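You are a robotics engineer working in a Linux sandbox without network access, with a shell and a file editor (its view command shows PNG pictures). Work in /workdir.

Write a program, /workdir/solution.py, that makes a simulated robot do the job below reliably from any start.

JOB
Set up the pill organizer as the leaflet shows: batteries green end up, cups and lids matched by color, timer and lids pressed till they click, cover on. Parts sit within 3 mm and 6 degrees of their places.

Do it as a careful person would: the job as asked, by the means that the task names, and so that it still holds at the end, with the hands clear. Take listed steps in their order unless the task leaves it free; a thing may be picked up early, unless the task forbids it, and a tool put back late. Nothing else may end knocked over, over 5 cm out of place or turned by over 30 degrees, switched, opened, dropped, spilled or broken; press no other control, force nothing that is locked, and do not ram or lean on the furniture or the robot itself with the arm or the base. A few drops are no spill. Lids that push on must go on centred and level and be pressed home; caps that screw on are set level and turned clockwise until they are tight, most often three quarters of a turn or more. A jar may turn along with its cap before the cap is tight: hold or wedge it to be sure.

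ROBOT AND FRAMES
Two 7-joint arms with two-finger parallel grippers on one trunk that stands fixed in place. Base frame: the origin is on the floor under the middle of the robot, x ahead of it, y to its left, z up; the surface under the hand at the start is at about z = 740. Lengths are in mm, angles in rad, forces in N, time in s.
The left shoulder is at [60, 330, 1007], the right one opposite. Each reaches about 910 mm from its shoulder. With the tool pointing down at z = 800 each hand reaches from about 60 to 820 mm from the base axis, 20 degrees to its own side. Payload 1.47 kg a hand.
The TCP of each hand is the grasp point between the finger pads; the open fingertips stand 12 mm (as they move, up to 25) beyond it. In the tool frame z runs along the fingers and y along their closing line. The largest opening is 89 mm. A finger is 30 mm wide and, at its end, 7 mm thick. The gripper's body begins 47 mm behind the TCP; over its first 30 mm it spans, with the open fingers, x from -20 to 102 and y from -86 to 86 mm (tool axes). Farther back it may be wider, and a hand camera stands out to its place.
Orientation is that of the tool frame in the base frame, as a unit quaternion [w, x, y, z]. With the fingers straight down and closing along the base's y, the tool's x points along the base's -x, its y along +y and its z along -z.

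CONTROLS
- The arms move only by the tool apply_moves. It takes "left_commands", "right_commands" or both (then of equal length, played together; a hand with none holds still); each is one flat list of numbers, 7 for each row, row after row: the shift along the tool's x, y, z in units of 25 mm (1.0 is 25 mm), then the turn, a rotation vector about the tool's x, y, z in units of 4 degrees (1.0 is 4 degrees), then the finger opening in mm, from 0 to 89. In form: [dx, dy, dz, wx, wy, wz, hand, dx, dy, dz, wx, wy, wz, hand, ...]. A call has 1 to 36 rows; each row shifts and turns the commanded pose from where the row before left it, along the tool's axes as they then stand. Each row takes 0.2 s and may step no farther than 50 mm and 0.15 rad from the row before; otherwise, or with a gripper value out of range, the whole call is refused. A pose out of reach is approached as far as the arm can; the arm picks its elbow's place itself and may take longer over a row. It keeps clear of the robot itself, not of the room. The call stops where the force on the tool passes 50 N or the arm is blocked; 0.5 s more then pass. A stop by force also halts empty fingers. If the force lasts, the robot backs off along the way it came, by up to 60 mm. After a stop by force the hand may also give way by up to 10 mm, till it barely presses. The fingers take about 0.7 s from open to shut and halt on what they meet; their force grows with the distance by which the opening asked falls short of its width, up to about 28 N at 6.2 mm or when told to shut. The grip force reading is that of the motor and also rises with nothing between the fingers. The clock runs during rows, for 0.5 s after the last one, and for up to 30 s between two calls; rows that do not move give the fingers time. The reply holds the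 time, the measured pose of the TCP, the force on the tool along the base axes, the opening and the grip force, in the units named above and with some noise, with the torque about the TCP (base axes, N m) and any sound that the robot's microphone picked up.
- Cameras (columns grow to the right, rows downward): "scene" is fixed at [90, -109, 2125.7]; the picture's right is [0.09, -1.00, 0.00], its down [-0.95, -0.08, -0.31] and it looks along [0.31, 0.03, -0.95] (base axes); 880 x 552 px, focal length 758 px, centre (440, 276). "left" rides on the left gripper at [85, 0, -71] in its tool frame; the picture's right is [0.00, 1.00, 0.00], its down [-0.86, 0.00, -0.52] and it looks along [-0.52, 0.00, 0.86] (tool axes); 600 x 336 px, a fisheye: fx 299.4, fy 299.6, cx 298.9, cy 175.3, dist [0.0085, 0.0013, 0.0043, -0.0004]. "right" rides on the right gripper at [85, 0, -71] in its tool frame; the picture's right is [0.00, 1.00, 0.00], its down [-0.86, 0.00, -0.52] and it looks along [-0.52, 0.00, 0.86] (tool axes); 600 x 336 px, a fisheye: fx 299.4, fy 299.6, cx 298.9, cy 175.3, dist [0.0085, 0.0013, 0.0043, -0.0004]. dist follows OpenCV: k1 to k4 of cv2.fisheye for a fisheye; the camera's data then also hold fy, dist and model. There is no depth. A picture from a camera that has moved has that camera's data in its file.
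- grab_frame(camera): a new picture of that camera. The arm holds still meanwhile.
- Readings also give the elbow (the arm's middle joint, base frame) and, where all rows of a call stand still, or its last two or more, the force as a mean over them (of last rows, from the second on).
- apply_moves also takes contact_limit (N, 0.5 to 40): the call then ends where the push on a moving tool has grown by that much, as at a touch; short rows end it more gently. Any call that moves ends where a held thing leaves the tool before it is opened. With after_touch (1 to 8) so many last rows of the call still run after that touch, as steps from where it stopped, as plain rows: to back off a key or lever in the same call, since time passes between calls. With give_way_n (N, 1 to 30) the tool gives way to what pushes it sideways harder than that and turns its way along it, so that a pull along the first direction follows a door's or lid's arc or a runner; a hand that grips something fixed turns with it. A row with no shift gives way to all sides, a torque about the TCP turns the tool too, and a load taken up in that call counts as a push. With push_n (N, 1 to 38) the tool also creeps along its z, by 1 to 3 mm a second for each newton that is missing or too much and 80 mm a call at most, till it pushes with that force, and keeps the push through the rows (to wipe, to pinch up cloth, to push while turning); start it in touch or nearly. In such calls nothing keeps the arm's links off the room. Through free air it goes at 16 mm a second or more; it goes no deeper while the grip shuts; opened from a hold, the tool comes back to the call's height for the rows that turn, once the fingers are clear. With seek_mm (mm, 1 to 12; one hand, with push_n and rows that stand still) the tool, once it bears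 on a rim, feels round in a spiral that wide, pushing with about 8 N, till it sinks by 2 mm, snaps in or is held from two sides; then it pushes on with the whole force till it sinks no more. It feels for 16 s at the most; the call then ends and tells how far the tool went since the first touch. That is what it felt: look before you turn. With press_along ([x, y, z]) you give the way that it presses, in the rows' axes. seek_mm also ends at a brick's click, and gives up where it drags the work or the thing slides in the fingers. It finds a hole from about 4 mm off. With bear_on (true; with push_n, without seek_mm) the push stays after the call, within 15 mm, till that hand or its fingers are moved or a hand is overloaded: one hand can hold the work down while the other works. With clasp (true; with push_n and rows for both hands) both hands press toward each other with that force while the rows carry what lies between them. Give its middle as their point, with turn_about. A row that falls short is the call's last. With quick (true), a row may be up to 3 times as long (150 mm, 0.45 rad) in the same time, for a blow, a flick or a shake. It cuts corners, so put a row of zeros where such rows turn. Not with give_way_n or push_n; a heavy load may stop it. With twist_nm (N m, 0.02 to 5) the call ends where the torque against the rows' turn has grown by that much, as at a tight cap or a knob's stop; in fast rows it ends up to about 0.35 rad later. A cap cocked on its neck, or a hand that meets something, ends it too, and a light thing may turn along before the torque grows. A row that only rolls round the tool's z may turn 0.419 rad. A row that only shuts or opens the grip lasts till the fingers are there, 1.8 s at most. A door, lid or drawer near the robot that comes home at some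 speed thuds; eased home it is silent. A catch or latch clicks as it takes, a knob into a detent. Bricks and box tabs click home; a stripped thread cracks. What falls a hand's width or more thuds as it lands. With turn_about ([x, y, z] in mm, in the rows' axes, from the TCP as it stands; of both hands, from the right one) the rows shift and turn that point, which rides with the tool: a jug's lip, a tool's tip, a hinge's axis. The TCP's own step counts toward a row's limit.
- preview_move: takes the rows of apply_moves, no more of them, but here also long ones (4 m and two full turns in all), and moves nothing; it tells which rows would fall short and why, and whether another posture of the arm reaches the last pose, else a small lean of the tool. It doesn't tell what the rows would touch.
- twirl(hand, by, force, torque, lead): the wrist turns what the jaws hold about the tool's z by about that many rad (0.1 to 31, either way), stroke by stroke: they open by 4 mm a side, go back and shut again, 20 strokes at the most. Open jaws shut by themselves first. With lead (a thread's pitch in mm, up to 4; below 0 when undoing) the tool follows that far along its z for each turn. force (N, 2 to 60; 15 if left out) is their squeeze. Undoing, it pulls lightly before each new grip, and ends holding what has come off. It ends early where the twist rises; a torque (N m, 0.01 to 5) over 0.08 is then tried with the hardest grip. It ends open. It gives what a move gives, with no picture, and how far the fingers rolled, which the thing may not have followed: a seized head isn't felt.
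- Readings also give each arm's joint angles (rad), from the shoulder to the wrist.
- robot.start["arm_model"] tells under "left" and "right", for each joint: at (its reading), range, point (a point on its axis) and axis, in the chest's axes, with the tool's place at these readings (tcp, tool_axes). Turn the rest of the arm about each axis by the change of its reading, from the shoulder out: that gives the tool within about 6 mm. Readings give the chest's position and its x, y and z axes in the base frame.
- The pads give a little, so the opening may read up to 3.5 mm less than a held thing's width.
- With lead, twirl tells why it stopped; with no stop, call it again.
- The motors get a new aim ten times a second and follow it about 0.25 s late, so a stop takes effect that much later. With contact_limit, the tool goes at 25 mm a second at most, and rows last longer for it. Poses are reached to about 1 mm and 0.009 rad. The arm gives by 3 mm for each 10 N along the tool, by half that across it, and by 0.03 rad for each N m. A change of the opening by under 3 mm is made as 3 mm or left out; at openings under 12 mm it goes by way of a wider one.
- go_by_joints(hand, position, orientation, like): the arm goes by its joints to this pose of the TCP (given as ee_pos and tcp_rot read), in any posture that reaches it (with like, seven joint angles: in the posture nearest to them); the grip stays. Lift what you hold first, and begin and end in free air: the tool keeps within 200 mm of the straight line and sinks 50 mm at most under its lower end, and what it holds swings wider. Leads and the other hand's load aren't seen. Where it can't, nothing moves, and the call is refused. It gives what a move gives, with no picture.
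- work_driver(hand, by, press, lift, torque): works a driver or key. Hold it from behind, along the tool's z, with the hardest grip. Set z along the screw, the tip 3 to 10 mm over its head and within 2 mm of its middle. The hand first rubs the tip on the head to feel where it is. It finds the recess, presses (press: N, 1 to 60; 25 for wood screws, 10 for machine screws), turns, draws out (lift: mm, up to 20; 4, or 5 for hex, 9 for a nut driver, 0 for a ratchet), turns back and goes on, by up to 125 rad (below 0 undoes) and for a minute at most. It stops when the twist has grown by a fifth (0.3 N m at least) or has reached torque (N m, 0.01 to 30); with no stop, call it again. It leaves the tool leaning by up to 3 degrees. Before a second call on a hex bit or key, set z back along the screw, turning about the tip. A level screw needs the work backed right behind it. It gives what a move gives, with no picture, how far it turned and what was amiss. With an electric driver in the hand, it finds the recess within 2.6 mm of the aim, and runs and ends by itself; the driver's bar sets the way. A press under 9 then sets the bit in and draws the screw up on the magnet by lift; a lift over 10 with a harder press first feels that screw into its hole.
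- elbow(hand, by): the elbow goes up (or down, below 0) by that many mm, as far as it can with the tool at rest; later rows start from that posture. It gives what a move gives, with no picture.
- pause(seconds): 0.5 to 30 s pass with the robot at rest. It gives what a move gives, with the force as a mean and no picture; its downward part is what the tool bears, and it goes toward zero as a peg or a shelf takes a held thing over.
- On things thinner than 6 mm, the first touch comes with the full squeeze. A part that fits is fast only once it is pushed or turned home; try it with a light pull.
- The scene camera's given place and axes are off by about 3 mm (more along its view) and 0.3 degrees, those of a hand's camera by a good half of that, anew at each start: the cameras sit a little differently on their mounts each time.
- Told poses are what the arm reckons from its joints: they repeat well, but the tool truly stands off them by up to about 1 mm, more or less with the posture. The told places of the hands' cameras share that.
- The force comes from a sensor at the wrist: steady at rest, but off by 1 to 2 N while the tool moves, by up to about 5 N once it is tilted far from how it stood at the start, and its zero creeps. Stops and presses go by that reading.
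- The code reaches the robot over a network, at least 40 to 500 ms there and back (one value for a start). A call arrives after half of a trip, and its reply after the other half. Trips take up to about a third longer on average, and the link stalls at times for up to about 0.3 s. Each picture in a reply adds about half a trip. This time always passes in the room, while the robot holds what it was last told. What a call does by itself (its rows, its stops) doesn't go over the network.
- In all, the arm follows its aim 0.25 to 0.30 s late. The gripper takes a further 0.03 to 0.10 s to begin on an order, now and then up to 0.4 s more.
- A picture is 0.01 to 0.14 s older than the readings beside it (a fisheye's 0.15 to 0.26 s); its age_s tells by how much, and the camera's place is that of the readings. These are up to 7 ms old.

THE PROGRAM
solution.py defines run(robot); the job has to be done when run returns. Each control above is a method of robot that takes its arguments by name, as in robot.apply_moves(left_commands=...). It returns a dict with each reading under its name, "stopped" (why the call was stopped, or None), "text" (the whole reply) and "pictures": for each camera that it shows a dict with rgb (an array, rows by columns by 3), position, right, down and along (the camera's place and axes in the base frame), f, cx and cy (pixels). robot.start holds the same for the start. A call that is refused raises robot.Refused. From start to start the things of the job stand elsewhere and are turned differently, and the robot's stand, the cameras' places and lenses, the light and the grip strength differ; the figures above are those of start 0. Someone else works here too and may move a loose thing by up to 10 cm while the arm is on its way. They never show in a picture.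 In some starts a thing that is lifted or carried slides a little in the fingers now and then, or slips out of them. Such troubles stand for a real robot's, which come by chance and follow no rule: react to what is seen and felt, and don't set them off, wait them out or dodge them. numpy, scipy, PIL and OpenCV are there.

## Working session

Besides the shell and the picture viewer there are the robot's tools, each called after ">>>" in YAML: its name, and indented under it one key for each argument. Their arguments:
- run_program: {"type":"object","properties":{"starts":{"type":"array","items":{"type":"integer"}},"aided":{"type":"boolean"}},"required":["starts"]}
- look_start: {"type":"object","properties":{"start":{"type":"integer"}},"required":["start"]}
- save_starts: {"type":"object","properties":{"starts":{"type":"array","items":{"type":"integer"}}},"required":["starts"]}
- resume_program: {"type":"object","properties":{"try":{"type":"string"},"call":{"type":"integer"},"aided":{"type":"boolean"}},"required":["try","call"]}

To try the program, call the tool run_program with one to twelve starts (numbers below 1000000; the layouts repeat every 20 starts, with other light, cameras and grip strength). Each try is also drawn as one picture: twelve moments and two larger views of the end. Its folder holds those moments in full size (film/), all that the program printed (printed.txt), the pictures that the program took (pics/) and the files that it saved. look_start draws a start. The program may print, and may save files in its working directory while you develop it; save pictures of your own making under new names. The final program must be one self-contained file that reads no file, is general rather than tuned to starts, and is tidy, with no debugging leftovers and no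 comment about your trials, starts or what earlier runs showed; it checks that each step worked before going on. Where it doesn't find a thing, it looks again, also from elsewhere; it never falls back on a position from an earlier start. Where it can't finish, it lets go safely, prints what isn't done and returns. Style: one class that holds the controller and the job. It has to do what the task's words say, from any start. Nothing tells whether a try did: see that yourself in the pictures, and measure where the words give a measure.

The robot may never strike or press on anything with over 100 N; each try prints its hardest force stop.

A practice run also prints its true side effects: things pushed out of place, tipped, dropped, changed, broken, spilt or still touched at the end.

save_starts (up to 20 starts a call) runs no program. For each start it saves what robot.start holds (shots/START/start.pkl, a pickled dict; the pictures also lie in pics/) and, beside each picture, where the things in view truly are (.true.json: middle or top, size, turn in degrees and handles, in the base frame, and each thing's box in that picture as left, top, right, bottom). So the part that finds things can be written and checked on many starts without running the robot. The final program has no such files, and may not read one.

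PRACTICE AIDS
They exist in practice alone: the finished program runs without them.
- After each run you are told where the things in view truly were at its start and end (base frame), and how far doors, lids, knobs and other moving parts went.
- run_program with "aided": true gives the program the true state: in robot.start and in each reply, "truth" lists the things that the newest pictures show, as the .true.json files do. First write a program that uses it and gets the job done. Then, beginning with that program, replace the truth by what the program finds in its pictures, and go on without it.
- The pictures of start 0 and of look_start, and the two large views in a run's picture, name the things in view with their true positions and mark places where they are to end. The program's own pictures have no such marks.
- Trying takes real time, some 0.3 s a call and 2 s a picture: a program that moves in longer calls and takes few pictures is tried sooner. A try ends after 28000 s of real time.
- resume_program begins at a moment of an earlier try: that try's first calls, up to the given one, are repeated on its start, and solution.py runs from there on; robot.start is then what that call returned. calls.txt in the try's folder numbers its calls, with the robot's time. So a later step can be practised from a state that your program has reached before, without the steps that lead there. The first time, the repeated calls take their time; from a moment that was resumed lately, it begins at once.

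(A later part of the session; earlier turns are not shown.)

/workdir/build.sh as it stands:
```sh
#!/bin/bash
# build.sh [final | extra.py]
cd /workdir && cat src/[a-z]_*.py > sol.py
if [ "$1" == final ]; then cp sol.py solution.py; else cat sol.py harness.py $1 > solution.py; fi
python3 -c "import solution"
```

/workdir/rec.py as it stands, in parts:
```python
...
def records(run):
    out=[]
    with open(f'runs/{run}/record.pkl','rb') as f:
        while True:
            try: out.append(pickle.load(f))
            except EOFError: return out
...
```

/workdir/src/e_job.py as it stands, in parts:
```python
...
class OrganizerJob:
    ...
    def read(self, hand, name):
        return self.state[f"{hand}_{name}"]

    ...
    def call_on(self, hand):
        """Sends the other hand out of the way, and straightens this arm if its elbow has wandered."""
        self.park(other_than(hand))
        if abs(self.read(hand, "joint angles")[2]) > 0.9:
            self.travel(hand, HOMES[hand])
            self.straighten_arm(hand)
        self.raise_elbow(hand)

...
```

```bash
cd /workdir && grep -n '#9[5-9] \|#10[0-4] ' runs/019_start5/log.txt | cut -c1-230; grep -c 'fell short' runs/01[37]*/log.txt; python3 - <<'E'
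from rec import *
R=records('019_start5')
for i in (100,101,102): print(R[i][0], R[i][2]['text'][-900:],'\n')
E
```

```text
168: 700.7 #95    pic 32 right
169: 703.9 #96    . apply r 10  [481.8, -483.1, 1000.9] w 2.1 F [-0.5, 0.4, 0.3] j [-1.7  0.1  1.2  1.9 -2.9 -0.8  2.5] 
170: 703.9 #97    pic 33 right
171: 706.7 #98    . apply r 8  [571.9, -363.0, 1000.7] w 2.1 F [-0.5, 0.1, 0.2] j [-0.7  0.1  0.6  1.9 -3.1 -0.5  3. ] 
172: 706.7 #99    pic 34 right
173: 710.1 #100    . apply r 10  [339.7, -419.0, 979.3] w 2.1 F [-0.4, 0.2, 0.3] j [-1.  -0.1  0.7  2.1 -3.1 -1.1  2.7] 
174: 710.1 #100   < survey (view, view, view, view, view, view)
175: 710.1 #100   > take_stock ((view, view, view, view, view, view), (lid, 0))
176: 710.1 #100   base base[ 588.45 -158.13  754.  ] l0.0 s0.94/5141 clutter 103
177: 710.1 #100      battery[679.06 149.57 765.2 ] l0.0 s0.89/417
178: 710.1 #100      battery[790.11 116.26 765.2 ] l0.0 s0.88/209
179: 710.1 #100      timer[ 684.65 -630.75  757.5 ] l0.0 s0.82/415
180: 710.1 #100      cup4[366.17 -78.07 755.  ] l0.0 s0.96/398
181: 710.1 #100      cup2[461.79  36.11 755.  ] l0.0 s0.95/419
182: 710.1 #100      cup5[520.65  16.11 755.  ] l0.0 s0.90/410
183: 710.1 #100      cup6[664.57  25.86 755.  ] l0.0 s0.87/401
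184: 710.1 #100      cup3[536.86 103.24 755.  ] l0.0 s0.88/293
185: 710.1 #100      lid4[ 464.06 -336.38  747.  ] l0.0 s0.97/253
186: 710.1 #100      lid5[ 312.93 -213.17  747.  ] l0.0 s0.96/270
187: 710.1 #100      lid6[ 430.19 -441.95  747.  ] l0.0 s0.96/194
188: 710.1 #100      lid1[ 652.97 -329.05  747.  ] l0.0 s0.90/280
189: 710.1 #100      lid3[ 431.65 -517.37  747.  ] l0.0 s0.96/174
190: 710.1 #100      lid2[ 362.04 -413.93  747.  ] l0.0 s0.87/166
191: 710.1 #100      cover[ 611.08 -476.66  784.  ] l0.0 s0.81/177
192: 710.1 #100   > hunt (lid0[0. 0. 0.] l0.0, (view, view, view, view, view, view))
193: 710.1 #100    pose [8] lid0[ 405.72 -183.94  759.5 ] l90.7 s0.97/352 axis [ 0.47  0.88 -0.01] top 0.43
194: 710.1 #100    pose [8] lid0[ 412.1  -229.62  823.94] l84.8 s0.20/191 axis [-0.8  -0.6   0.09] top 0.16
195: 710.1 #100    > look_round ([ 405.72 -183.94  759.5 ])
196: 739.9 #101     . apply r 19  [398.1, -248.6, 907.5] w 2.1 F [-0.3, 0.2, 0.1] j [-2.  -1.1  1.5  2.  -2.1 -1.7  3.1] ['right hand out of reach, approached as far as the arm can: row 11 (row']
197: 740.9 #102     . apply r 5  [397.6, -247.5, 907.1] w 2.1 F [-0.4, 0.5, 0.1] j [-2.  -1.1  1.5  2.  -2.1 -1.7  3.1] ['right hand out of reach, approached as far as the arm can: row 1 (row ']
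198: 740.9 #102    !  look_round RuntimeError('the right hand fell short of its aim')
199: 740.9 #102   !  hunt RuntimeError('the right hand fell short of its aim')
200: 740.9 #102  !  recover RuntimeError('the right hand fell short of its aim')
201: 740.9 #102  TROUBLE the right hand fell short of its aim
202: 740.9 #102  > recover ((lid, 0), 2)
203: 740.9 #102   > clear_hands ()
204: 742.3 #103    . apply l 3  [359.7, 500.7, 979.8] w 2.4 F [0.0, 0.0, -0.1] j [-0.4 -0.4 -0.1  2.4 -0.   1.2 -0.1] 
205: 743.7 #104    . apply r 3  [397.7, -247.5, 907.1] w 2.1 F [-0.5, 0.4, 0.2] j [-2.  -1.1  1.5  2.  -2.1 -1.7  3.1] 
206: 743.7 #104   > survey (2)
runs/013_start13/log.txt:0
runs/013_start2/log.txt:0
runs/013_start8/log.txt:0
runs/013_start9/log.txt:0
runs/017_start0/log.txt:0
runs/017_start1/log.txt:0
runs/017_start10/log.txt:0
runs/017_start11/log.txt:0
runs/017_start12/log.txt:0
runs/017_start2/log.txt:0
runs/017_start3/log.txt:0
runs/017_start4/log.txt:0
runs/017_start5/log.txt:0
runs/017_start6/log.txt:0
runs/017_start7/log.txt:0
runs/017_start8/log.txt:0
apply_moves time_s: 710.1
left_ee_pos: [359.7, 500.8, 979.8]
left_tcp_rot: [-0.001, 0.98, 0.198, -0.001]
left_ft_force: [0.2, -0.2, -0.4]
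left_mean force: [0.06, -0.07, -0.29]
left_ft_torque: [0.05, 0.02, 0.0]
left_gripper_width: 2.4
left_grip_force: 0.0
left_joint angles: [-0.414, -0.435, -0.091, 2.421, -0.044, 1.155, -0.079]
left_elbow: [-12.1, 304.1, 1294.9]
right_ee_pos: [339.7, -419.0, 979.3]
right_tcp_rot: [-0.002, 1.0, -0.002, 0.002]
right_ft_force: [-0.4, 0.2, 0.3]
right_mean force: [-0.73, 0.31, 0.35]
right_ft_torque: [-0.02, -0.07, 0.0]
right_gripper_width: 2.1
right_grip_force: 0.1
right_joint angles: [-1.03, -0.113, 0.66, 2.103, -3.06, -1.127, 2.735]
right_elbow: [91.9, -320.0, 1303.1]
right joints allow a turn about the tool's z of: [0.349, -5.76]
chest position: [0.0, -0.2, 1006.9]
chest axes: [[1.0, 0.0, 0.0], [0.0, 1.0, 0.0], [0.0, 0.0, 1.0]] 

apply_moves tcp_rot: [-0.001, 0.98, 0.198, -0.001]
left_ft_force: [-0.1, -0.1, -0.1]
left_ft_torque: [0.02, -0.01, -0.01]
left_gripper_width: 2.4
left_grip_force: 0.0
left_joint angles: [-0.414, -0.435, -0.091, 2.421, -0.044, 1.155, -0.079]
left_elbow: [-12.1, 304.1, 1294.9]
right_ee_pos: [398.1, -248.6, 907.5]
right_tcp_rot: [-0.054, 0.909, -0.394, -0.126]
right_ft_force: [-0.3, 0.2, 0.1]
right_ft_torque: [-0.03, -0.06, -0.01]
right_gripper_width: 2.1
right_grip_force: 0.0
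right_joint angles: [-2.047, -1.051, 1.532, 2.032, -2.082, -1.653, 3.063]
right_elbow: [222.9, -129.1, 1153.8]
right hand out of reach, approached as far as the arm can: row 11 (row 11: joint 6, 7 at its end (1 is at the shoulder); short by 23.0 mm and 0.105 rad)
right joints allow a turn about the tool's z of: [0.0, -6.283]
chest position: [0.0, -0.2, 1006.9]
chest axes: [[1.0, 0.0001, 0.0], [-0.0001, 1.0, 0.0], [0.0, 0.0, 1.0]] 

apply_moves 979.8]
left_tcp_rot: [-0.001, 0.98, 0.198, -0.001]
left_ft_force: [0.0, -0.2, -0.3]
left_ft_torque: [0.03, -0.01, -0.01]
left_gripper_width: 2.4
left_grip_force: 0.0
left_joint angles: [-0.414, -0.435, -0.091, 2.421, -0.044, 1.155, -0.079]
left_elbow: [-12.1, 304.1, 1294.9]
right_ee_pos: [397.6, -247.5, 907.1]
right_tcp_rot: [-0.055, 0.909, -0.393, -0.126]
right_ft_force: [-0.4, 0.5, 0.1]
right_ft_torque: [-0.07, -0.07, 0.0]
right_gripper_width: 2.1
right_grip_force: 0.0
right_joint angles: [-2.042, -1.051, 1.532, 2.037, -2.079, -1.651, 3.063]
right_elbow: [222.0, -127.8, 1154.9]
right hand out of reach, approached as far as the arm can: row 1 (row 1: joint 6, 7 at its end (1 is at the shoulder); short by 14.0 mm and 0.052 rad)
right joints allow a turn about the tool's z of: [0.0, -6.283]
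chest position: [0.0, -0.2, 1006.9]
chest axes: [[1.0, 0.0, 0.0], [0.0, 1.0, 0.0], [0.0, 0.0, 1.0]] 
```

```bash
cd /workdir && python3 - <<'E'
p='src/e_job.py'; s=open(p).read()
s=s.replace('''straightens this arm if its elbow has wandered."""''','''straightens this arm if its elbow or wrist has wandered."""''')
s=s.replace('''        if abs(self.read(hand, "joint angles")[2]) > 0.9:
''','''        joints = self.read(hand, "joint angles")
        if abs(joints[2]) > 0.9 or abs(joints[4]) > 1.7:
''')
open(p,'w').write(s)
E
./build.sh; df -h /workdir | tail -1
```

```text
/dev/vda        252G  7.4G   74G  10% /
```

>>> run_program:
  starts: [20,21,22,23,24,25,26,27,28,29,30,31]

```text
start 20: the program ran to its end; ended at 797 s after 335 calls; force stops 0; side effects: none; picture: runs/020_start20/film.png
truly, at the start (base frame, mm): pill organizer base middle [537.0, -19.0, 762.0], turned -88.0 degrees; day cup middle [326.0, 151.0, 755.0], turned -83.0 degrees; day cup middle [442.0, 287.0, 755.0], turned -129.0 degrees; day cup middle [440.0, 212.0, 755.0], turned 120.0 degrees; day cup middle [523.0, 279.0, 755.0], turned -108.0 degrees; day cup middle [363.0, 82.0, 755.0], turned -96.0 degrees; day cup middle [500.0, 135.0, 755.0], turned -110.0 degrees; day cup middle [578.0, 140.0, 755.0], turned -95.0 degrees; timer battery middle [558.0, 215.0, 765.0], turned 41.0 degrees; timer battery middle [654.0, 126.0, 765.0], turned 29.0 degrees; dust cover middle [669.0, -332.0, 784.0], turned -100.0 degrees; day lid middle [491.0, -414.0, 747.0], turned 38.0 degrees; day lid middle [599.0, -171.0, 747.0], turned -83.0 degrees; day lid middle [461.0, -255.0, 747.0], turned -134.0 degrees; day lid middle [405.0, -419.0, 747.0], turned -38.0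 degrees; day lid middle [484.0, -177.0, 747.0], turned -59.0 degrees
truly, at the end (base frame, mm): pill organizer base middle [537.0, -20.0, 762.0], turned -88.0 degrees; day cup middle [471.0, -22.0, 769.0], turned -88.0 degrees; day cup middle [494.0, 30.0, 769.0], turned 160.0 degrees; day cup middle [549.0, 45.0, 769.0], turned 102.0 degrees; day cup middle [596.0, 11.0, 769.0], turned -112.0 degrees; day cup middle [597.0, -46.0, 769.0], turned -101.0 degrees; day cup middle [554.0, -84.0, 769.0], turned -125.0 degrees; day cup middle [497.0, -73.0, 769.0], turned -169.0 degrees; dust cover middle [538.0, -19.0, 798.0], turned -68.0 degrees; day lid middle [471.0, -22.0, 785.0], turned 77.0 degrees; day lid middle [494.0, 30.0, 785.0], turned -1.0 degrees; day lid middle [549.0, 45.0, 785.0], turned -98.0 degrees; day lid middle [596.0, 11.0, 785.0], turned -21.0 degrees; day lid middle [598.0, -46.0, 785.0], turned -54.0 degrees; day lid middle [554.0, -84.0, 785.0], turned 20.0 degrees; day lid middle [497.0, -73.0, 785.0], turned 65.0 degrees
The organizer is set up.
sim 797 s real 1377 s pics 105

start 21: the program ran to its end; ended at 657 s after 342 calls; force stops 0; side effects: none; picture: runs/020_start21/film.png
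truly, at the start (base frame, mm): pill organizer base middle [556.0, -49.0, 762.0], turned -93.0 degrees; day cup middle [312.0, 192.0, 755.0], turned 80.0 degrees; day cup middle [419.0, 312.0, 755.0], turned -32.0 degrees; day cup middle [476.0, 136.0, 755.0], turned -86.0 degrees; day cup middle [527.0, 240.0, 755.0], turned -86.0 degrees; day cup middle [312.0, 10.0, 755.0], turned -171.0 degrees; day cup middle [540.0, 150.0, 755.0], turned 57.0 degrees; day cup middle [620.0, 125.0, 755.0], turned -83.0 degrees; timer battery middle [679.0, 97.0, 765.0], turned -159.0 degrees; timer battery middle [431.0, 231.0, 765.0], turned -59.0 degrees; dust cover middle [715.0, -371.0, 784.0], turned -96.0 degrees; day lid middle [394.0, -527.0, 747.0], turned -177.0 degrees; day lid middle [679.0, -206.0, 747.0], turned -64.0 degrees; day lid middle [543.0, -317.0, 747.0], turned -94.0 degrees; day lid middle [452.0, -420.0, 747.0], turned -96.0 degrees; day lid middle [544.0, -206.0, 747.0], turned 15.0 degrees
truly, at the end (base frame, mm): pill organizer base middle [556.0, -49.0, 762.0], turned -93.0 degrees; day cup middle [490.0, -45.0, 769.0], turned 66.0 degrees; day cup middle [518.0, 5.0, 769.0], turned -66.0 degrees; day cup middle [575.0, 15.0, 769.0], turned -102.0 degrees; day cup middle [617.0, -23.0, 769.0], turned -87.0 degrees; day cup middle [614.0, -81.0, 769.0], turned -165.0 degrees; day cup middle [567.0, -114.0, 769.0], turned 26.0 degrees; day cup middle [512.0, -98.0, 769.0], turned -126.0 degrees; dust cover middle [557.0, -48.0, 798.0], turned -63.0 degrees; day lid middle [490.0, -45.0, 785.0], turned -124.0 degrees; day lid middle [518.0, 5.0, 785.0], turned 20.0 degrees; day lid middle [575.0, 15.0, 785.0], turned -52.0 degrees; day lid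 middle [617.0, -23.0, 785.0], turned -82.0 degrees; day lid middle [614.0, -81.0, 785.0], turned -5.0 degrees; day lid middle [567.0, -114.0, 785.0], turned -62.0 degrees; day lid middle [512.0, -98.0, 785.0], turned -109.0 degrees
The organizer is set up.
sim 656 s real 1272 s pics 107

start 22: the program ran to its end; ended at 1058 s after 478 calls; force stops 0; side effects: none; picture: runs/020_start22/film.png
truly, at the start (base frame, mm): pill organizer base middle [569.0, -80.0, 762.0], turned -92.0 degrees; day cup middle [384.0, 261.0, 755.0], turned -31.0 degrees; day cup middle [521.0, 276.0, 755.0], turned 79.0 degrees; day cup middle [401.0, 74.0, 755.0], turned -137.0 degrees; day cup middle [495.0, 155.0, 755.0], turned -97.0 degrees; day cup middle [478.0, 74.0, 755.0], turned -80.0 degrees; day cup middle [596.0, 77.0, 755.0], turned -84.0 degrees; day cup middle [750.0, 21.0, 755.0], turned -83.0 degrees; timer battery middle [413.0, 147.0, 765.0], turned 115.0 degrees; timer battery middle [715.0, -98.0, 765.0], turned -160.0 degrees; dust cover middle [645.0, -381.0, 784.0], turned -97.0 degrees; day lid middle [500.0, -531.0, 747.0], turned 26.0 degrees; day lid middle [737.0, -174.0, 747.0], turned -93.0 degrees; day lid middle [474.0, -238.0, 747.0], turned 83.0 degrees; day lid middle [403.0, -445.0, 747.0], turned -23.0 degrees; day lid middle [654.0, -236.0, 747.0], turned -92.0 degrees
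truly, at the end (base frame, mm): pill organizer base middle [569.0, -80.0, 762.0], turned -92.0 degrees; day cup middle [504.0, -77.0, 769.0], turned -61.0 degrees; day cup middle [531.0, -26.0, 769.0], turned 48.0 degrees; day cup middle [587.0, -16.0, 769.0], turned -175.0 degrees; day cup middle [630.0, -54.0, 769.0], turned -89.0 degrees; day cup middle [628.0, -110.0, 769.0], turned -124.0 degrees; day cup middle [582.0, -145.0, 769.0], turned -91.0 degrees; day cup middle [527.0, -130.0, 769.0], turned -163.0 degrees; dust cover middle [571.0, -80.0, 798.0], turned -52.0 degrees; day lid middle [504.0, -77.0, 785.0], turned 80.0 degrees; day lid middle [531.0, -26.0, 785.0], turned -43.0 degrees; day lid middle [587.0, -16.0, 785.0], turned 121.0 degrees; day lid middle [630.0, -54.0, 785.0], turned -8.0 degrees; day lid middle [628.0, -110.0, 785.0], turned -105.0 degrees; day lid middle [582.0, -145.0, 785.0], turned 170.0 degrees; day lid middle [527.0, -130.0, 785.0], turned -16.0 degrees
blue lid: the fingers did not close on it
cover: it slipped out of the fingers
cover: the fingers met something on their way down
cover: the cover had to be put on a free spot first
The organizer is set up.
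sim 1058 s real 1813 s pics 154

start 23: the program ran to its end; ended at 765 s after 377 calls; force stops 0; side effects: none; picture: runs/020_start23/film.png
truly, at the start (base frame, mm): pill organizer base middle [543.0, -122.0, 762.0], turned -95.0 degrees; day cup middle [369.0, 95.0, 755.0], turned 135.0 degrees; day cup middle [546.0, 303.0, 755.0], turned 17.0 degrees; day cup middle [363.0, -26.0, 755.0], turned -96.0 degrees; day cup middle [487.0, 114.0, 755.0], turned -2.0 degrees; day cup middle [433.0, 52.0, 755.0], turned -87.0 degrees; day cup middle [665.0, 55.0, 755.0], turned -114.0 degrees; day cup middle [542.0, 96.0, 755.0], turned 92.0 degrees; timer battery middle [679.0, 156.0, 765.0], turned -72.0 degrees; timer battery middle [499.0, 198.0, 765.0], turned 159.0 degrees; dust cover middle [618.0, -440.0, 784.0], turned -92.0 degrees; day lid middle [408.0, -572.0, 747.0], turned 19.0 degrees; day lid middle [675.0, -293.0, 747.0], turned -117.0 degrees; day lid middle [455.0, -388.0, 747.0], turned -93.0 degrees; day lid middle [478.0, -505.0, 747.0], turned 157.0 degrees; day lid middle [521.0, -284.0, 747.0], turned -94.0 degrees
truly, at the end (base frame, mm): pill organizer base middle [544.0, -122.0, 762.0], turned -95.0 degrees; day cup middle [478.0, -116.0, 769.0], turned 125.0 degrees; day cup middle [507.0, -67.0, 769.0], turned -62.0 degrees; day cup middle [564.0, -59.0, 769.0], turned -124.0 degrees; day cup middle [606.0, -98.0, 769.0], turned 17.0 degrees; day cup middle [601.0, -155.0, 769.0], turned -134.0 degrees; day cup middle [554.0, -187.0, 769.0], turned -120.0 degrees; day cup middle [499.0, -170.0, 769.0], turned 18.0 degrees; dust cover middle [544.0, -121.0, 798.0], turned -58.0 degrees; day lid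 middle [478.0, -116.0, 785.0], turned 83.0 degrees; day lid middle [507.0, -67.0, 785.0], turned -60.0 degrees; day lid middle [564.0, -59.0, 785.0], turned -35.0 degrees; day lid middle [606.0, -98.0, 785.0], turned 172.0 degrees; day lid middle [601.0, -155.0, 785.0], turned -102.0 degrees; day lid middle [554.0, -187.0, 785.0], turned -95.0 degrees; day lid middle [499.0, -170.0, 785.0], turned -156.0 degrees
purple lid: it slipped out of the fingers
The organizer is set up.
sim 765 s real 1439 s pics 121

start 24: the program ran to its end; ended at 899 s after 410 calls; force stops 0; side effects: none; picture: runs/020_start24/film.png
truly, at the start (base frame, mm): pill organizer base middle [597.0, -65.0, 762.0], turned -90.0 degrees; day cup middle [481.0, 232.0, 755.0], turned -5.0 degrees; day cup middle [691.0, 283.0, 755.0], turned 149.0 degrees; day cup middle [372.0, -7.0, 755.0], turned -1.0 degrees; day cup middle [636.0, 196.0, 755.0], turned -84.0 degrees; day cup middle [518.0, 114.0, 755.0], turned -120.0 degrees; day cup middle [579.0, 80.0, 755.0], turned -91.0 degrees; day cup middle [746.0, 13.0, 755.0], turned -113.0 degrees; timer battery middle [766.0, 113.0, 765.0], turned 167.0 degrees; timer battery middle [525.0, 173.0, 765.0], turned 9.0 degrees; dust cover middle [646.0, -392.0, 784.0], turned -70.0 degrees; day lid middle [431.0, -568.0, 747.0], turned 24.0 degrees; day lid middle [660.0, -209.0, 747.0], turned -89.0 degrees; day lid middle [392.0, -200.0, 747.0], turned -86.0 degrees; day lid middle [319.0, -416.0, 747.0], turned 141.0 degrees; day lid middle [591.0, -232.0, 747.0], turned -93.0 degrees
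truly, at the end (base frame, mm): pill organizer base middle [596.0, -66.0, 762.0], turned -90.0 degrees; day cup middle [530.0, -65.0, 769.0], turned -32.0 degrees; day cup middle [555.0, -14.0, 769.0], turned 78.0 degrees; day cup middle [611.0, -1.0, 769.0], turned -25.0 degrees; day cup middle [656.0, -37.0, 769.0], turned -82.0 degrees; day cup middle [656.0, -94.0, 769.0], turned -163.0 degrees; day cup middle [611.0, -130.0, 769.0], turned -100.0 degrees; day cup middle [555.0, -117.0, 769.0], turned -156.0 degrees; dust cover middle [597.0, -65.0, 798.0], turned -37.0 degrees; day lid middle [530.0, -65.0, 785.0], turned 86.0 degrees; day lid middle [555.0, -14.0, 785.0], turned 2.0 degrees; day lid middle [611.0, -1.0, 785.0], turned -56.0 degrees; day lid middle [656.0, -37.0, 785.0], turned 156.0 degrees; day lid middle [656.0, -94.0, 785.0], turned -101.0 degrees; day lid middle [611.0, -130.0, 785.0], turned -54.0 degrees; day lid middle [555.0, -117.0, 785.0], turned -46.0 degrees
battery: the battery had to be put on a free spot first
pink cup: the pink cup had to be put on a free spot first
The organizer is set up.
sim 899 s real 1650 s pics 126

start 25: the program ran to its end; ended at 741 s after 373 calls; force stops 0; side effects: none; picture: runs/020_start25/film.png
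truly, at the start (base frame, mm): pill organizer base middle [588.0, -158.0, 762.0], turned -96.0 degrees; day cup middle [272.0, -2.0, 755.0], turned 111.0 degrees; day cup middle [486.0, 175.0, 755.0], turned 101.0 degrees; day cup middle [461.0, 36.0, 755.0], turned 104.0 degrees; day cup middle [536.0, 103.0, 755.0], turned -107.0 degrees; day cup middle [366.0, -79.0, 755.0], turned 146.0 degrees; day cup middle [525.0, 3.0, 755.0], turned -178.0 degrees; day cup middle [663.0, 26.0, 755.0], turned -98.0 degrees; timer battery middle [788.0, 116.0, 765.0], turned 128.0 degrees; timer battery middle [678.0, 150.0, 765.0], turned -14.0 degrees; dust cover middle [611.0, -475.0, 784.0], turned -88.0 degrees; day lid middle [320.0, -614.0, 747.0], turned 138.0 degrees; day lid middle [653.0, -328.0, 747.0], turned -71.0 degrees; day lid middle [362.0, -414.0, 747.0], turned 25.0 degrees; day lid middle [432.0, -516.0, 747.0], turned -61.0 degrees; day lid middle [464.0, -336.0, 747.0], turned -118.0 degrees
truly, at the end (base frame, mm): pill organizer base middle [588.0, -157.0, 762.0], turned -96.0 degrees; day cup middle [523.0, -150.0, 769.0], turned 121.0 degrees; day cup middle [554.0, -101.0, 769.0], turned 79.0 degrees; day cup middle [610.0, -95.0, 769.0], turned 95.0 degrees; day cup middle [651.0, -135.0, 769.0], turned -140.0 degrees; day cup middle [645.0, -192.0, 769.0], turned 110.0 degrees; day cup middle [597.0, -223.0, 769.0], turned -162.0 degrees; day cup middle [542.0, -204.0, 769.0], turned -104.0 degrees; dust cover middle [589.0, -157.0, 798.0], turned -56.0 degrees; day lid middle [523.0, -150.0, 785.0], turned -154.0 degrees; day lid middle [554.0, -101.0, 785.0], turned -16.0 degrees; day lid middle [610.0, -95.0, 785.0], turned 84.0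 degrees; day lid middle [651.0, -135.0, 785.0], turned -35.0 degrees; day lid middle [645.0, -192.0, 785.0], turned -123.0 degrees; day lid middle [597.0, -223.0, 785.0], turned 8.0 degrees; day lid middle [542.0, -204.0, 785.0], turned -43.0 degrees
green cup: the fingers did not close on it
The organizer is set up.
sim 741 s real 1359 s pics 120

start 26: the program ran to its end; ended at 1050 s after 449 calls; force stops 0; side effects: none; picture: runs/020_start26/film.png
truly, at the start (base frame, mm): pill organizer base middle [569.0, -123.0, 762.0], turned -89.0 degrees; day cup middle [352.0, 152.0, 755.0], turned -6.0 degrees; day cup middle [479.0, 233.0, 755.0], turned 101.0 degrees; day cup middle [347.0, 14.0, 755.0], turned -108.0 degrees; day cup middle [453.0, 142.0, 755.0], turned -63.0 degrees; day cup middle [432.0, 32.0, 755.0], turned -92.0 degrees; day cup middle [530.0, 75.0, 755.0], turned -75.0 degrees; day cup middle [660.0, 61.0, 755.0], turned -79.0 degrees; timer battery middle [664.0, 113.0, 765.0], turned -171.0 degrees; timer battery middle [705.0, 260.0, 765.0], turned -150.0 degrees; dust cover middle [616.0, -428.0, 784.0], turned -92.0 degrees; day lid middle [438.0, -582.0, 747.0], turned 133.0 degrees; day lid middle [631.0, -287.0, 747.0], turned -115.0 degrees; day lid middle [478.0, -391.0, 747.0], turned -84.0 degrees; day lid middle [404.0, -503.0, 747.0], turned 45.0 degrees; day lid middle [459.0, -286.0, 747.0], turned -90.0 degrees
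truly, at the end (base frame, mm): pill organizer base middle [569.0, -123.0, 762.0], turned -89.0 degrees; day cup middle [504.0, -125.0, 769.0], turned -11.0 degrees; day cup middle [527.0, -72.0, 769.0], turned 46.0 degrees; day cup middle [583.0, -58.0, 769.0], turned -138.0 degrees; day cup middle [629.0, -93.0, 769.0], turned -111.0 degrees; day cup middle [630.0, -150.0, 769.0], turned -127.0 degrees; day cup middle [586.0, -187.0, 769.0], turned -51.0 degrees; day cup middle [530.0, -175.0, 769.0], turned -151.0 degrees; dust cover middle [570.0, -123.0, 798.0], turned -60.0 degrees; day lid middle [504.0, -125.0, 785.0], turned -168.0 degrees; day lid middle [527.0, -72.0, 785.0], turned -70.0 degrees; day lid middle [583.0, -58.0, 785.0], turned -29.0 degrees; day lid middle [629.0, -93.0, 785.0], turned 74.0 degrees; day lid middle [630.0, -150.0, 785.0], turned -149.0 degrees; day lid middle [586.0, -187.0, 785.0], turned 42.0 degrees; day lid middle [530.0, -175.0, 785.0], turned 37.0 degrees
battery: it slipped out of the fingers
battery: the battery had to be put on a free spot first
orange cup: the fingers did not close on it
The organizer is set up.
sim 1050 s real 1763 s pics 143

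start 27: the program ran to its end; ended at 862 s after 420 calls; force stops 0; side effects: none; picture: runs/020_start27/film.png
truly, at the start (base frame, mm): pill organizer base middle [555.0, -6.0, 762.0], turned -92.0 degrees; day cup middle [422.0, 327.0, 755.0], turned -29.0 degrees; day cup middle [521.0, 322.0, 755.0], turned -63.0 degrees; day cup middle [472.0, 191.0, 755.0], turned -84.0 degrees; day cup middle [472.0, 256.0, 755.0], turned -100.0 degrees; day cup middle [378.0, 52.0, 755.0], turned -44.0 degrees; day cup middle [530.0, 185.0, 755.0], turned -100.0 degrees; day cup middle [603.0, 149.0, 755.0], turned -101.0 degrees; timer battery middle [659.0, 149.0, 765.0], turned 130.0 degrees; timer battery middle [707.0, 165.0, 765.0], turned 122.0 degrees; dust cover middle [730.0, -354.0, 784.0], turned -19.0 degrees; day lid middle [513.0, -491.0, 747.0], turned -58.0 degrees; day lid middle [603.0, -172.0, 747.0], turned -110.0 degrees; day lid middle [408.0, -230.0, 747.0], turned -69.0 degrees; day lid middle [455.0, -415.0, 747.0], turned -74.0 degrees; day lid middle [503.0, -227.0, 747.0], turned -160.0 degrees
truly, at the end (base frame, mm): pill organizer base middle [554.0, -7.0, 762.0], turned -92.0 degrees; day cup middle [488.0, -4.0, 769.0], turned -66.0 degrees; day cup middle [515.0, 46.0, 769.0], turned -94.0 degrees; day cup middle [571.0, 57.0, 769.0], turned -134.0 degrees; day cup middle [614.0, 21.0, 769.0], turned -109.0 degrees; day cup middle [613.0, -37.0, 769.0], turned -56.0 degrees; day cup middle [568.0, -71.0, 769.0], turned -121.0 degrees; day cup middle [512.0, -57.0, 769.0], turned -153.0 degrees; dust cover middle [554.0, -5.0, 798.0], turned 20.0 degrees; day lid middle [488.0, -4.0, 785.0], turned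 -8.0 degrees; day lid middle [515.0, 46.0, 785.0], turned -26.0 degrees; day lid middle [571.0, 57.0, 785.0], turned -38.0 degrees; day lid middle [614.0, 21.0, 785.0], turned -59.0 degrees; day lid middle [613.0, -37.0, 785.0], turned -174.0 degrees; day lid middle [568.0, -71.0, 785.0], turned -166.0 degrees; day lid middle [512.0, -57.0, 785.0], turned 142.0 degrees
timer: it is not to be seen
pink cup: it is not to be seen
cover: it slipped out of the fingers
The organizer is set up.
sim 862 s real 1580 s pics 137

start 28: the program ran to its end; ended at 780 s after 378 calls; force stops 0; side effects: none; picture: runs/020_start28/film.png
truly, at the start (base frame, mm): pill organizer base middle [647.0, 35.0, 762.0], turned -90.0 degrees; day cup middle [704.0, 191.0, 755.0], turned -17.0 degrees; day cup middle [687.0, 400.0, 755.0], turned 14.0 degrees; day cup middle [437.0, 225.0, 755.0], turned -105.0 degrees; day cup middle [579.0, 315.0, 755.0], turned -78.0 degrees; day cup middle [481.0, 134.0, 755.0], turned -56.0 degrees; day cup middle [552.0, 215.0, 755.0], turned -89.0 degrees; day cup middle [805.0, 235.0, 755.0], turned -16.0 degrees; timer battery middle [500.0, 196.0, 765.0], turned 173.0 degrees; timer battery middle [488.0, 324.0, 765.0], turned 173.0 degrees; dust cover middle [808.0, -357.0, 784.0], turned -130.0 degrees; day lid middle [624.0, -341.0, 747.0], turned 100.0 degrees; day lid middle [753.0, -129.0, 747.0], turned -102.0 degrees; day lid middle [549.0, -172.0, 747.0], turned 78.0 degrees; day lid middle [452.0, -270.0, 747.0], turned -79.0 degrees; day lid middle [691.0, -171.0, 747.0], turned -7.0 degrees
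truly, at the end (base frame, mm): pill organizer base middle [646.0, 34.0, 762.0], turned -90.0 degrees; day cup middle [580.0, 35.0, 769.0], turned -35.0 degrees; day cup middle [606.0, 86.0, 769.0], turned -66.0 degrees; day cup middle [662.0, 99.0, 769.0], turned -50.0 degrees; day cup middle [706.0, 64.0, 769.0], turned -88.0 degrees; day cup middle [706.0, 6.0, 769.0], turned -78.0 degrees; day cup middle [661.0, -30.0, 769.0], turned -117.0 degrees; day cup middle [605.0, -17.0, 769.0], turned 18.0 degrees; dust cover middle [646.0, 35.0, 798.0], turned -96.0 degrees; day lid middle [580.0, 35.0, 785.0], turned 125.0 degrees; day lid middle [606.0, 86.0, 785.0], turned -21.0 degrees; day lid middle [662.0, 99.0, 785.0], turned 104.0 degrees; day lid middle [706.0, 64.0, 785.0], turned -84.0 degrees; day lid middle [706.0, 6.0, 785.0], turned -14.0 degrees; day lid middle [661.0, -30.0, 785.0], turned -51.0 degrees; day lid middle [605.0, -17.0, 785.0], turned 164.0 degrees
pink lid: the fingers did not close on it
The organizer is set up.
sim 780 s real 1476 s pics 120

start 29: the program ran to its end; ended at 676 s after 339 calls; force stops 0; side effects: none; picture: runs/020_start29/film.png
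truly, at the start (base frame, mm): pill organizer base middle [547.0, -165.0, 762.0], turned -90.0 degrees; day cup middle [382.0, 111.0, 755.0], turned -81.0 degrees; day cup middle [502.0, 200.0, 755.0], turned -23.0 degrees; day cup middle [365.0, -24.0, 755.0], turned -108.0 degrees; day cup middle [546.0, 117.0, 755.0], turned -93.0 degrees; day cup middle [443.0, 7.0, 755.0], turned -76.0 degrees; day cup middle [535.0, 24.0, 755.0], turned 138.0 degrees; day cup middle [607.0, -4.0, 755.0], turned -77.0 degrees; timer battery middle [486.0, 127.0, 765.0], turned -165.0 degrees; timer battery middle [441.0, 183.0, 765.0], turned -1.0 degrees; dust cover middle [655.0, -525.0, 784.0], turned 90.0 degrees; day lid middle [291.0, -632.0, 747.0], turned -125.0 degrees; day lid middle [514.0, -439.0, 747.0], turned -84.0 degrees; day lid middle [439.0, -407.0, 747.0], turned -139.0 degrees; day lid middle [331.0, -561.0, 747.0], turned 16.0 degrees; day lid middle [583.0, -325.0, 747.0], turned -94.0 degrees
truly, at the end (base frame, mm): pill organizer base middle [548.0, -165.0, 762.0], turned -90.0 degrees; day cup middle [482.0, -165.0, 769.0], turned -88.0 degrees; day cup middle [507.0, -114.0, 769.0], turned -82.0 degrees; day cup middle [563.0, -101.0, 769.0], turned -131.0 degrees; day cup middle [608.0, -136.0, 769.0], turned -136.0 degrees; day cup middle [608.0, -194.0, 769.0], turned -114.0 degrees; day cup middle [563.0, -229.0, 769.0], turned 162.0 degrees; day cup middle [507.0, -216.0, 769.0], turned -84.0 degrees; dust cover middle [549.0, -165.0, 798.0], turned 127.0 degrees; day lid middle [482.0, -165.0, 785.0], turned -52.0 degrees; day lid middle [507.0, -114.0, 785.0], turned -95.0 degrees; day lid middle [563.0, -101.0, 785.0], turned -72.0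 degrees; day lid middle [608.0, -136.0, 785.0], turned 56.0 degrees; day lid middle [608.0, -194.0, 785.0], turned -140.0 degrees; day lid middle [563.0, -229.0, 785.0], turned -55.0 degrees; day lid middle [507.0, -216.0, 785.0], turned 141.0 degrees
The organizer is set up.
sim 676 s real 1251 s pics 108

start 30: the program ran to its end; ended at 1234 s after 476 calls; force stops 0; side effects: none; picture: runs/020_start30/film.png
truly, at the start (base frame, mm): pill organizer base middle [597.0, -165.0, 762.0], turned -90.0 degrees; day cup middle [336.0, 77.0, 755.0], turned -137.0 degrees; day cup middle [515.0, 108.0, 755.0], turned 145.0 degrees; day cup middle [419.0, 46.0, 755.0], turned 158.0 degrees; day cup middle [590.0, 90.0, 755.0], turned 12.0 degrees; day cup middle [399.0, -141.0, 755.0], turned -111.0 degrees; day cup middle [510.0, 0.0, 755.0], turned -69.0 degrees; day cup middle [672.0, 15.0, 755.0], turned -81.0 degrees; timer battery middle [748.0, -39.0, 765.0], turned -50.0 degrees; timer battery middle [725.0, 35.0, 765.0], turned -170.0 degrees; dust cover middle [712.0, -514.0, 784.0], turned -101.0 degrees; day lid middle [322.0, -578.0, 747.0], turned 139.0 degrees; day lid middle [747.0, -311.0, 747.0], turned -98.0 degrees; day lid middle [381.0, -327.0, 747.0], turned -62.0 degrees; day lid middle [398.0, -422.0, 747.0], turned 167.0 degrees; day lid middle [630.0, -342.0, 747.0], turned -105.0 degrees
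truly, at the end (base frame, mm): pill organizer base middle [597.0, -165.0, 762.0], turned -90.0 degrees; day cup middle [531.0, -165.0, 769.0], turned -141.0 degrees; day cup middle [556.0, -114.0, 769.0], turned 44.0 degrees; day cup middle [613.0, -100.0, 769.0], turned 143.0 degrees; day cup middle [657.0, -136.0, 769.0], turned -28.0 degrees; day cup middle [657.0, -193.0, 769.0], turned -148.0 degrees; day cup middle [613.0, -229.0, 769.0], turned -46.0 degrees; day cup middle [557.0, -217.0, 769.0], turned -78.0 degrees; dust cover middle [598.0, -165.0, 798.0], turned -68.0 degrees; day lid middle [531.0, -165.0, 785.0], turned -158.0 degrees; day lid middle [556.0, -114.0, 785.0], turned -126.0 degrees; day lid middle [613.0, -100.0, 785.0], turned -10.0 degrees; day lid middle [657.0, -136.0, 785.0], turned -179.0 degrees; day lid middle [657.0, -193.0, 785.0], turned -100.0 degrees; day lid middle [613.0, -229.0, 785.0], turned -14.0 degrees; day lid middle [557.0, -217.0, 785.0], turned -69.0 degrees
timer: it does not sit right
orange cup: it slipped out of the fingers
orange cup: the orange cup had to be put on a free spot first
blue cup: it is not where it was
The organizer is set up.
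sim 1234 s real 2133 s pics 157

start 31: the program ran to its end; ended at 954 s after 441 calls; force stops 0; side effects: none; picture: runs/020_start31/film.png
truly, at the start (base frame, mm): pill organizer base middle [588.0, 31.0, 762.0], turned -99.0 degrees; day cup middle [444.0, 318.0, 755.0], turned -167.0 degrees; day cup middle [543.0, 362.0, 755.0], turned -84.0 degrees; day cup middle [523.0, 289.0, 755.0], turned -79.0 degrees; day cup middle [520.0, 223.0, 755.0], turned -81.0 degrees; day cup middle [416.0, 247.0, 755.0], turned 97.0 degrees; day cup middle [580.0, 203.0, 755.0], turned -90.0 degrees; day cup middle [642.0, 204.0, 755.0], turned 139.0 degrees; timer battery middle [627.0, 394.0, 765.0], turned 137.0 degrees; timer battery middle [623.0, 300.0, 765.0], turned -78.0 degrees; dust cover middle [680.0, -327.0, 784.0], turned -7.0 degrees; day lid middle [503.0, -381.0, 747.0], turned -40.0 degrees; day lid middle [662.0, -138.0, 747.0], turned -84.0 degrees; day lid middle [493.0, -151.0, 747.0], turned -1.0 degrees; day lid middle [387.0, -279.0, 747.0], turned -107.0 degrees; day lid middle [573.0, -172.0, 747.0], turned -74.0 degrees
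truly, at the end (base frame, mm): pill organizer base middle [588.0, 32.0, 762.0], turned -99.0 degrees; day cup middle [524.0, 42.0, 769.0], turned 163.0 degrees; day cup middle [556.0, 89.0, 769.0], turned -114.0 degrees; day cup middle [613.0, 93.0, 769.0], turned -48.0 degrees; day cup middle [651.0, 52.0, 769.0], turned -94.0 degrees; day cup middle [643.0, -5.0, 769.0], turned 50.0 degrees; day cup middle [594.0, -34.0, 769.0], turned -131.0 degrees; day cup middle [540.0, -13.0, 769.0], turned 125.0 degrees; dust cover middle [589.0, 32.0, 798.0], turned 27.0 degrees; day lid middle [524.0, 42.0, 785.0], turned -15.0 degrees; day lid middle [556.0, 89.0, 785.0], turned -11.0 degrees; day lid middle [613.0, 93.0, 785.0], turned 14.0 degrees; day lid middle [651.0, 52.0, 785.0], turned -125.0 degrees; day lid middle [643.0, -5.0, 785.0], turned -114.0 degrees; day lid middle [594.0, -34.0, 785.0], turned -85.0 degrees; day lid middle [540.0, -13.0, 785.0], turned 81.0 degrees
pink cup: it is not where it was
pink cup: it slipped out of the fingers
cover: it is not to be seen
The organizer is set up.
sim 954 s real 1676 s pics 144
```

```bash
cd /workdir; for s in 22 24 27 30 31; do python3 summ.py 020_start$s | grep -v '^#[0-9]* \(cup\|lid\)[0-9] [lr] t[^!]*$' | cut -c1-420; done
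```

```text
== 020_start22

#38 bat0 r t5 h-3.1,-0.1,37.7/.68 h-3.2,-0.0,38.2/.55 y25 L4(-0.3,-0.7,1.7) I.68/0.5
#53 bat1 l t10 h-5.3,0.6,38.6/.68 h-5.4,0.2,39.8/.67 y-88 L4(0.4,-0.4,0.5) I.56/0.8
#69 tim0 r t5 h-1.0,0.2,24.3/.77 h-1.0,0.1,24.3/.82 y26 L4(-0.6,-0.2,7.3) h-0.8,-0.1,24.7/.83 S10(-0.1,-0.6,3.1) L20(2.5,-0.3,-8.5)* I.76/0.5
#267 lid4 r t-5 !!'the fingers did not close on it')
#274 R lid4 | lid4[ 596.55 -256.29 746.45] l2.6 s0.97/246 axis [ 0.03 -0.03 1. ] top 0.69 | lid4[ 596.89 -219.46 785.47] l62.0 s0.22/265 axis [0.87 0.15 0.47] top 0.08 | lid4[ 596.46 -257.08 746.99] l1.0 s0.88/218 axis [-0.01 -0.01 1. ] top 0.54
#354 cov0 r t0 h-0.5,0.1,54.4/.66 !!'it slipped out of the fingers')
#363 R cov0 | cover0[ 647.16 -265.5 815.67] l70.7 s0.56/233 axis [-0.93 0.13 0.33] top 0.00 | cover0[ 579.32 -245.55 838.85] l75.8 s0.29/220 axis [0.94 0.24 0.24] top 0.00 | cover0[ 656.1 -242.61 786.62] l49.8 s0.73/208 axis [-0.76 -0.06 0.65] top 0.00
#394 cov0 plan_rescue (right, [ 612.65 -245.91 822.59 0.08 0.44], 36.40, cover0[24.3 -0.  !!'the fingers met something on their way down')
#396 R cov0 | cover0[ 619.04 -261.4 794.47] l3.5 s0.77/227 axis [-0.06 0.01 1. ] top 0.00 | cover0[561.23 -64.41 766.43] l22.2 s0.41/9 axis [ 0.23 -0.3 0.93] top 0.00 | cover0[ 613.73 -256.3 795.9 ] l9.6 s0.85/204 axis [ 0.07 -0.15 0.99] top 0.00
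#428 cov0 plan_rescue (right, [ 624.37 -262.03 850.71 -0.09 -0.09], 38.85, cover0[-6.32 -0.  plan_put_down [ 591.32 -335.06 840.16 -0.01 0. ] !!'the cover had to be put on a free spot first')
#436 R cov0
#459 cov0 r t0 h-0.2,-0.0,54.6/.65 h-0.2,-0.0,54.7/.65 y26 L4(0.4,-0.2,24.3) L4(0.3,0.2,0.4) I.63/0.3
== 020_start24

#39 bat0 l t5 h-3.2,-0.4,38.1/.69 h-3.3,-0.2,38.2/.73 y-37 L4(-0.0,-0.1,-0.4) I.83/0.2
#54 bat1 plan_rescue (left, [758.34 131.84 796.66 -1.22 0.44], 23.00, battery[ 3.81 0. 36.4 plan_put_down [627.28 121.51 796.71 -0.35 0.44] !!'the battery had to be put on a free spot first')
#63 R bat1
#85 bat1 l t10 h-5.7,0.3,37.2/.65 h-5.8,0.3,37.3/.76 y-85 L4(-0.0,-0.7,12.2) h-5.8,0.1,37.5/.65 L4(-0.5,0.2,-0.5) I.54/1.2
#103 tim0 r t0 h0.8,-0.1,23.6/.79 h0.7,-0.3,24.0/.84 y26 L4(0.6,-0.4,7.3) h0.6,-0.5,24.2/.80 S10(-1.2,0.1,0.5)* I.76/0.4
#218 cup6 plan_rescue (right, [724.23 9.4 776.83 0.17 0.61], 47.00, cup6[ 5.17 -0. 30.27] plan_put_down [612.98 101.71 776.83 0.66 0.61] !!'the pink cup had to be put on a free spot first')
#227 R cup6 | cup6[630.85 116.03 753.63] l4.3 s0.95/334 axis [0.01 0.07 1. ] top 0.70 | cup6[630.87 115.98 753.67] l5.5 s0.94/334 axis [0.02 0.09 1. ] top 0.69 | cup6[630.83 115.74 754.85] l0.6 s0.78/264 axis [ 0. -0.01 1. ] top 0.68
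#391 cov0 r t0 h0.1,0.0,54.5/.66 h0.1,0.0,54.6/.61 y26 L4(0.4,-0.3,24.1) L4(0.5,0.0,0.4) I.50/0.4
== 020_start27

#39 bat0 l t0 h0.8,-0.2,38.5/.77 h0.7,-0.1,38.6/.75 y-35 L4(-0.0,0.3,-0.3) I.83/0.1
#55 bat1 l t10 h-6.0,0.5,38.5/.79 h-6.1,0.6,38.4/.79 y-93 L4(-0.2,-0.4,12.0) h-6.2,0.4,38.5/.57 L4(-0.6,0.1,0.6) I.50/1.1
#73 tim0 !!'it is not to be seen')
#73 R tim0
#96 tim0 r t0 h0.5,0.0,24.9/.91 h0.5,-0.2,24.7/.84 y33 L4(0.7,-0.3,6.9) h0.7,-0.3,24.6/.87 S10(0.5,-0.6,3.8) L20(-0.2,-0.1,-1.3)* I.74/0.6
#207 cup6 !!'it is not to be seen')
#207 R cup6 | cup6[602.03 149.35 753.51] l2.7 s0.85/398 axis [0.05 0.01 1. ] top 0.66 | cup6[600.9 145.5 757.85] l15.4 s0.55/393 axis [-0.05 -0.26 0.96] top 0.86 | cup6[603.26 149.74 755.21] l0.5 s0.80/264 axis [ 0. -0.01 1. ] top 0.65
#369 cov0 r t5 h-4.0,-0.0,54.8/.61 !!'it slipped out of the fingers')
#378 R cov0
#401 cov0 r t0 h0.5,0.3,54.7/.67 h0.5,0.4,54.8/.67 y33 L4(0.4,-0.1,23.9) L4(0.3,-0.3,0.8) I.64/0.6
== 020_start30

#38 bat0 r t20 h-11.6,0.0,37.0/.76 h-11.6,0.2,36.8/.69 y16 L4(-0.5,0.2,-0.5) I.71/1.1
#53 bat1 l t15 h-8.4,-0.1,39.3/.76 h-8.4,0.1,39.0/.74 y-62 L4(-0.5,0.5,0.7) I.73/1.3
#70 tim0 r t35 h-9.7,-0.1,24.1/.87 h-9.1,-0.2,23.2/.88 y17 L4(0.4,0.1,9.2) h-9.3,-0.3,23.5/.83 S10(0.5,0.3,4.4) L20(-0.2,0.1,-1.1)* I.00/0.0 !!'it does not sit right')
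#89 R tim0 | timer0[ 596.97 -165.59 793.86] l2.4 s0.96/173 axis [ 0.02 -0.04 1. ] top 0.82 | timer0[ 597.31 -168.46 787.13] l23.4 s0.67/116 axis [ 0.11 -0.38 0.92] top 0.33 | timer0[ 597.17 -164.96 792.67] l0.1 s0.92/92 axis [ 0. -0. 1.] top 0.29 | timer0[ 598.58 -172.33 785.94] l78.7 s0.31/75 axis [-0.94 0.27 0.2 ] top 0.05
#136 cup1 l t0 h1.1,0.1,23.2/.81 !!'it slipped out of the fingers')
#146 R cup1 | cup1[513.51 -41.37 759.87] l89.6 s0.98/468 axis [-0.66 0.75 0.01] top 0.16 | cup1[513.5 -40.69 758.79] l90.1 s0.93/258 axis [-0.67 0.74 -0. ] top 0.12
#178 cup1 plan_rescue (left, [514.84 -42.17 780.22 -0.84 0.61], 47.00, cup1[-13.93 0. 16.4 plan_put_down [508.98 84.57 770.3 -0.83 -0.61] !!'the orange cup had to be put on a free spot first')
#188 R cup1 | cup1[498.18 93.69 755.21] l2.3 s0.92/293 axis [-0.02 0.04 1. ] top 0.62 | cup1[232.47 27.74 767.7 ] l32.7 s0.32/224 axis [0.53 0.1 0.84] top 0.48 | cup1[497.62 93.85 755.39] l0.2 s0.87/263 axis [-0. -0. 1.] top 0.66
#267 cup4 r t0 !!'it is not where it was')
#269 R cup4 | cup4[344.15 -86.71 756.02] l1.5 s0.98/333 axis [0.01 0.02 1. ] top 0.63 | cup4[344.22 -86.8 756.2 ] l1.6 s0.98/330 axis [0.01 0.03 1. ] top 0.63 | cup4[343.67 -86.17 754.73] l0.4 s0.94/265 axis [-0. 0.01 1. ] top 0.66
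#457 cov0 r t5 h-4.2,0.1,55.0/.64 h-4.1,-0.1,55.0/.64 y17 L4(-0.6,-0.1,25.4) L4(-0.9,0.0,-0.4) I.64/0.5
== 020_start31

#39 bat0 l t0 h-1.2,0.5,38.4/.78 h-1.3,0.5,38.6/.81 y-30 L4(0.4,0.1,27.8) h-1.3,0.3,38.8/.65 L4(-0.4,0.2,-0.2) I.76/0.3
#58 bat1 l t10 h-6.3,-0.7,38.3/.74 h-6.4,-0.7,38.2/.68 y-89 L4(0.2,-0.0,-0.2) I.62/0.6
#73 tim0 r t0 h0.7,0.5,23.9/.87 h0.7,0.7,23.9/.83 y34 L4(0.5,0.5,6.6) h0.8,0.7,23.9/.76 S10(1.4,0.2,1.5) L20(3.5,0.3,-9.1)* I.78/0.8
#192 cup6 l t0 !!'it is not where it was')
#194 R cup6 | cup6[578.89 274.65 753.4 ] l5.8 s0.89/260 axis [-0. 0.1 0.99] top 0.48 | cup6[578.88 274.64 753.44] l6.0 s0.89/259 axis [-0.01 0.1 0.99] top 0.48 | cup6[578.75 273.39 754.6 ] l0.3 s0.80/263 axis [ 0. -0. 1.] top 0.66
#226 cup6 l t0 h0.8,0.1,24.3/.81 !!'it slipped out of the fingers')
#235 R cup6 | cup6[436.67 -4.61 754.53] l5.2 s0.96/529 axis [ 0.02 -0.09 1. ] top 1.10 | cup6[436.63 -4.46 754.69] l3.8 s0.96/528 axis [ 0.01 -0.06 1. ] top 1.15 | cup6[437.17 -4.37 754.78] l0.9 s0.80/263 axis [ 0.01 -0.01 1. ] top 0.66
#397 cov0 !!'it is not to be seen')
#397 R cov0
#422 cov0 r t0 h0.2,0.1,55.2/.68 h0.1,0.1,55.3/.63 y34 L4(0.1,-0.2,25.6) L4(0.4,-0.3,0.4) I.60/0.4
```

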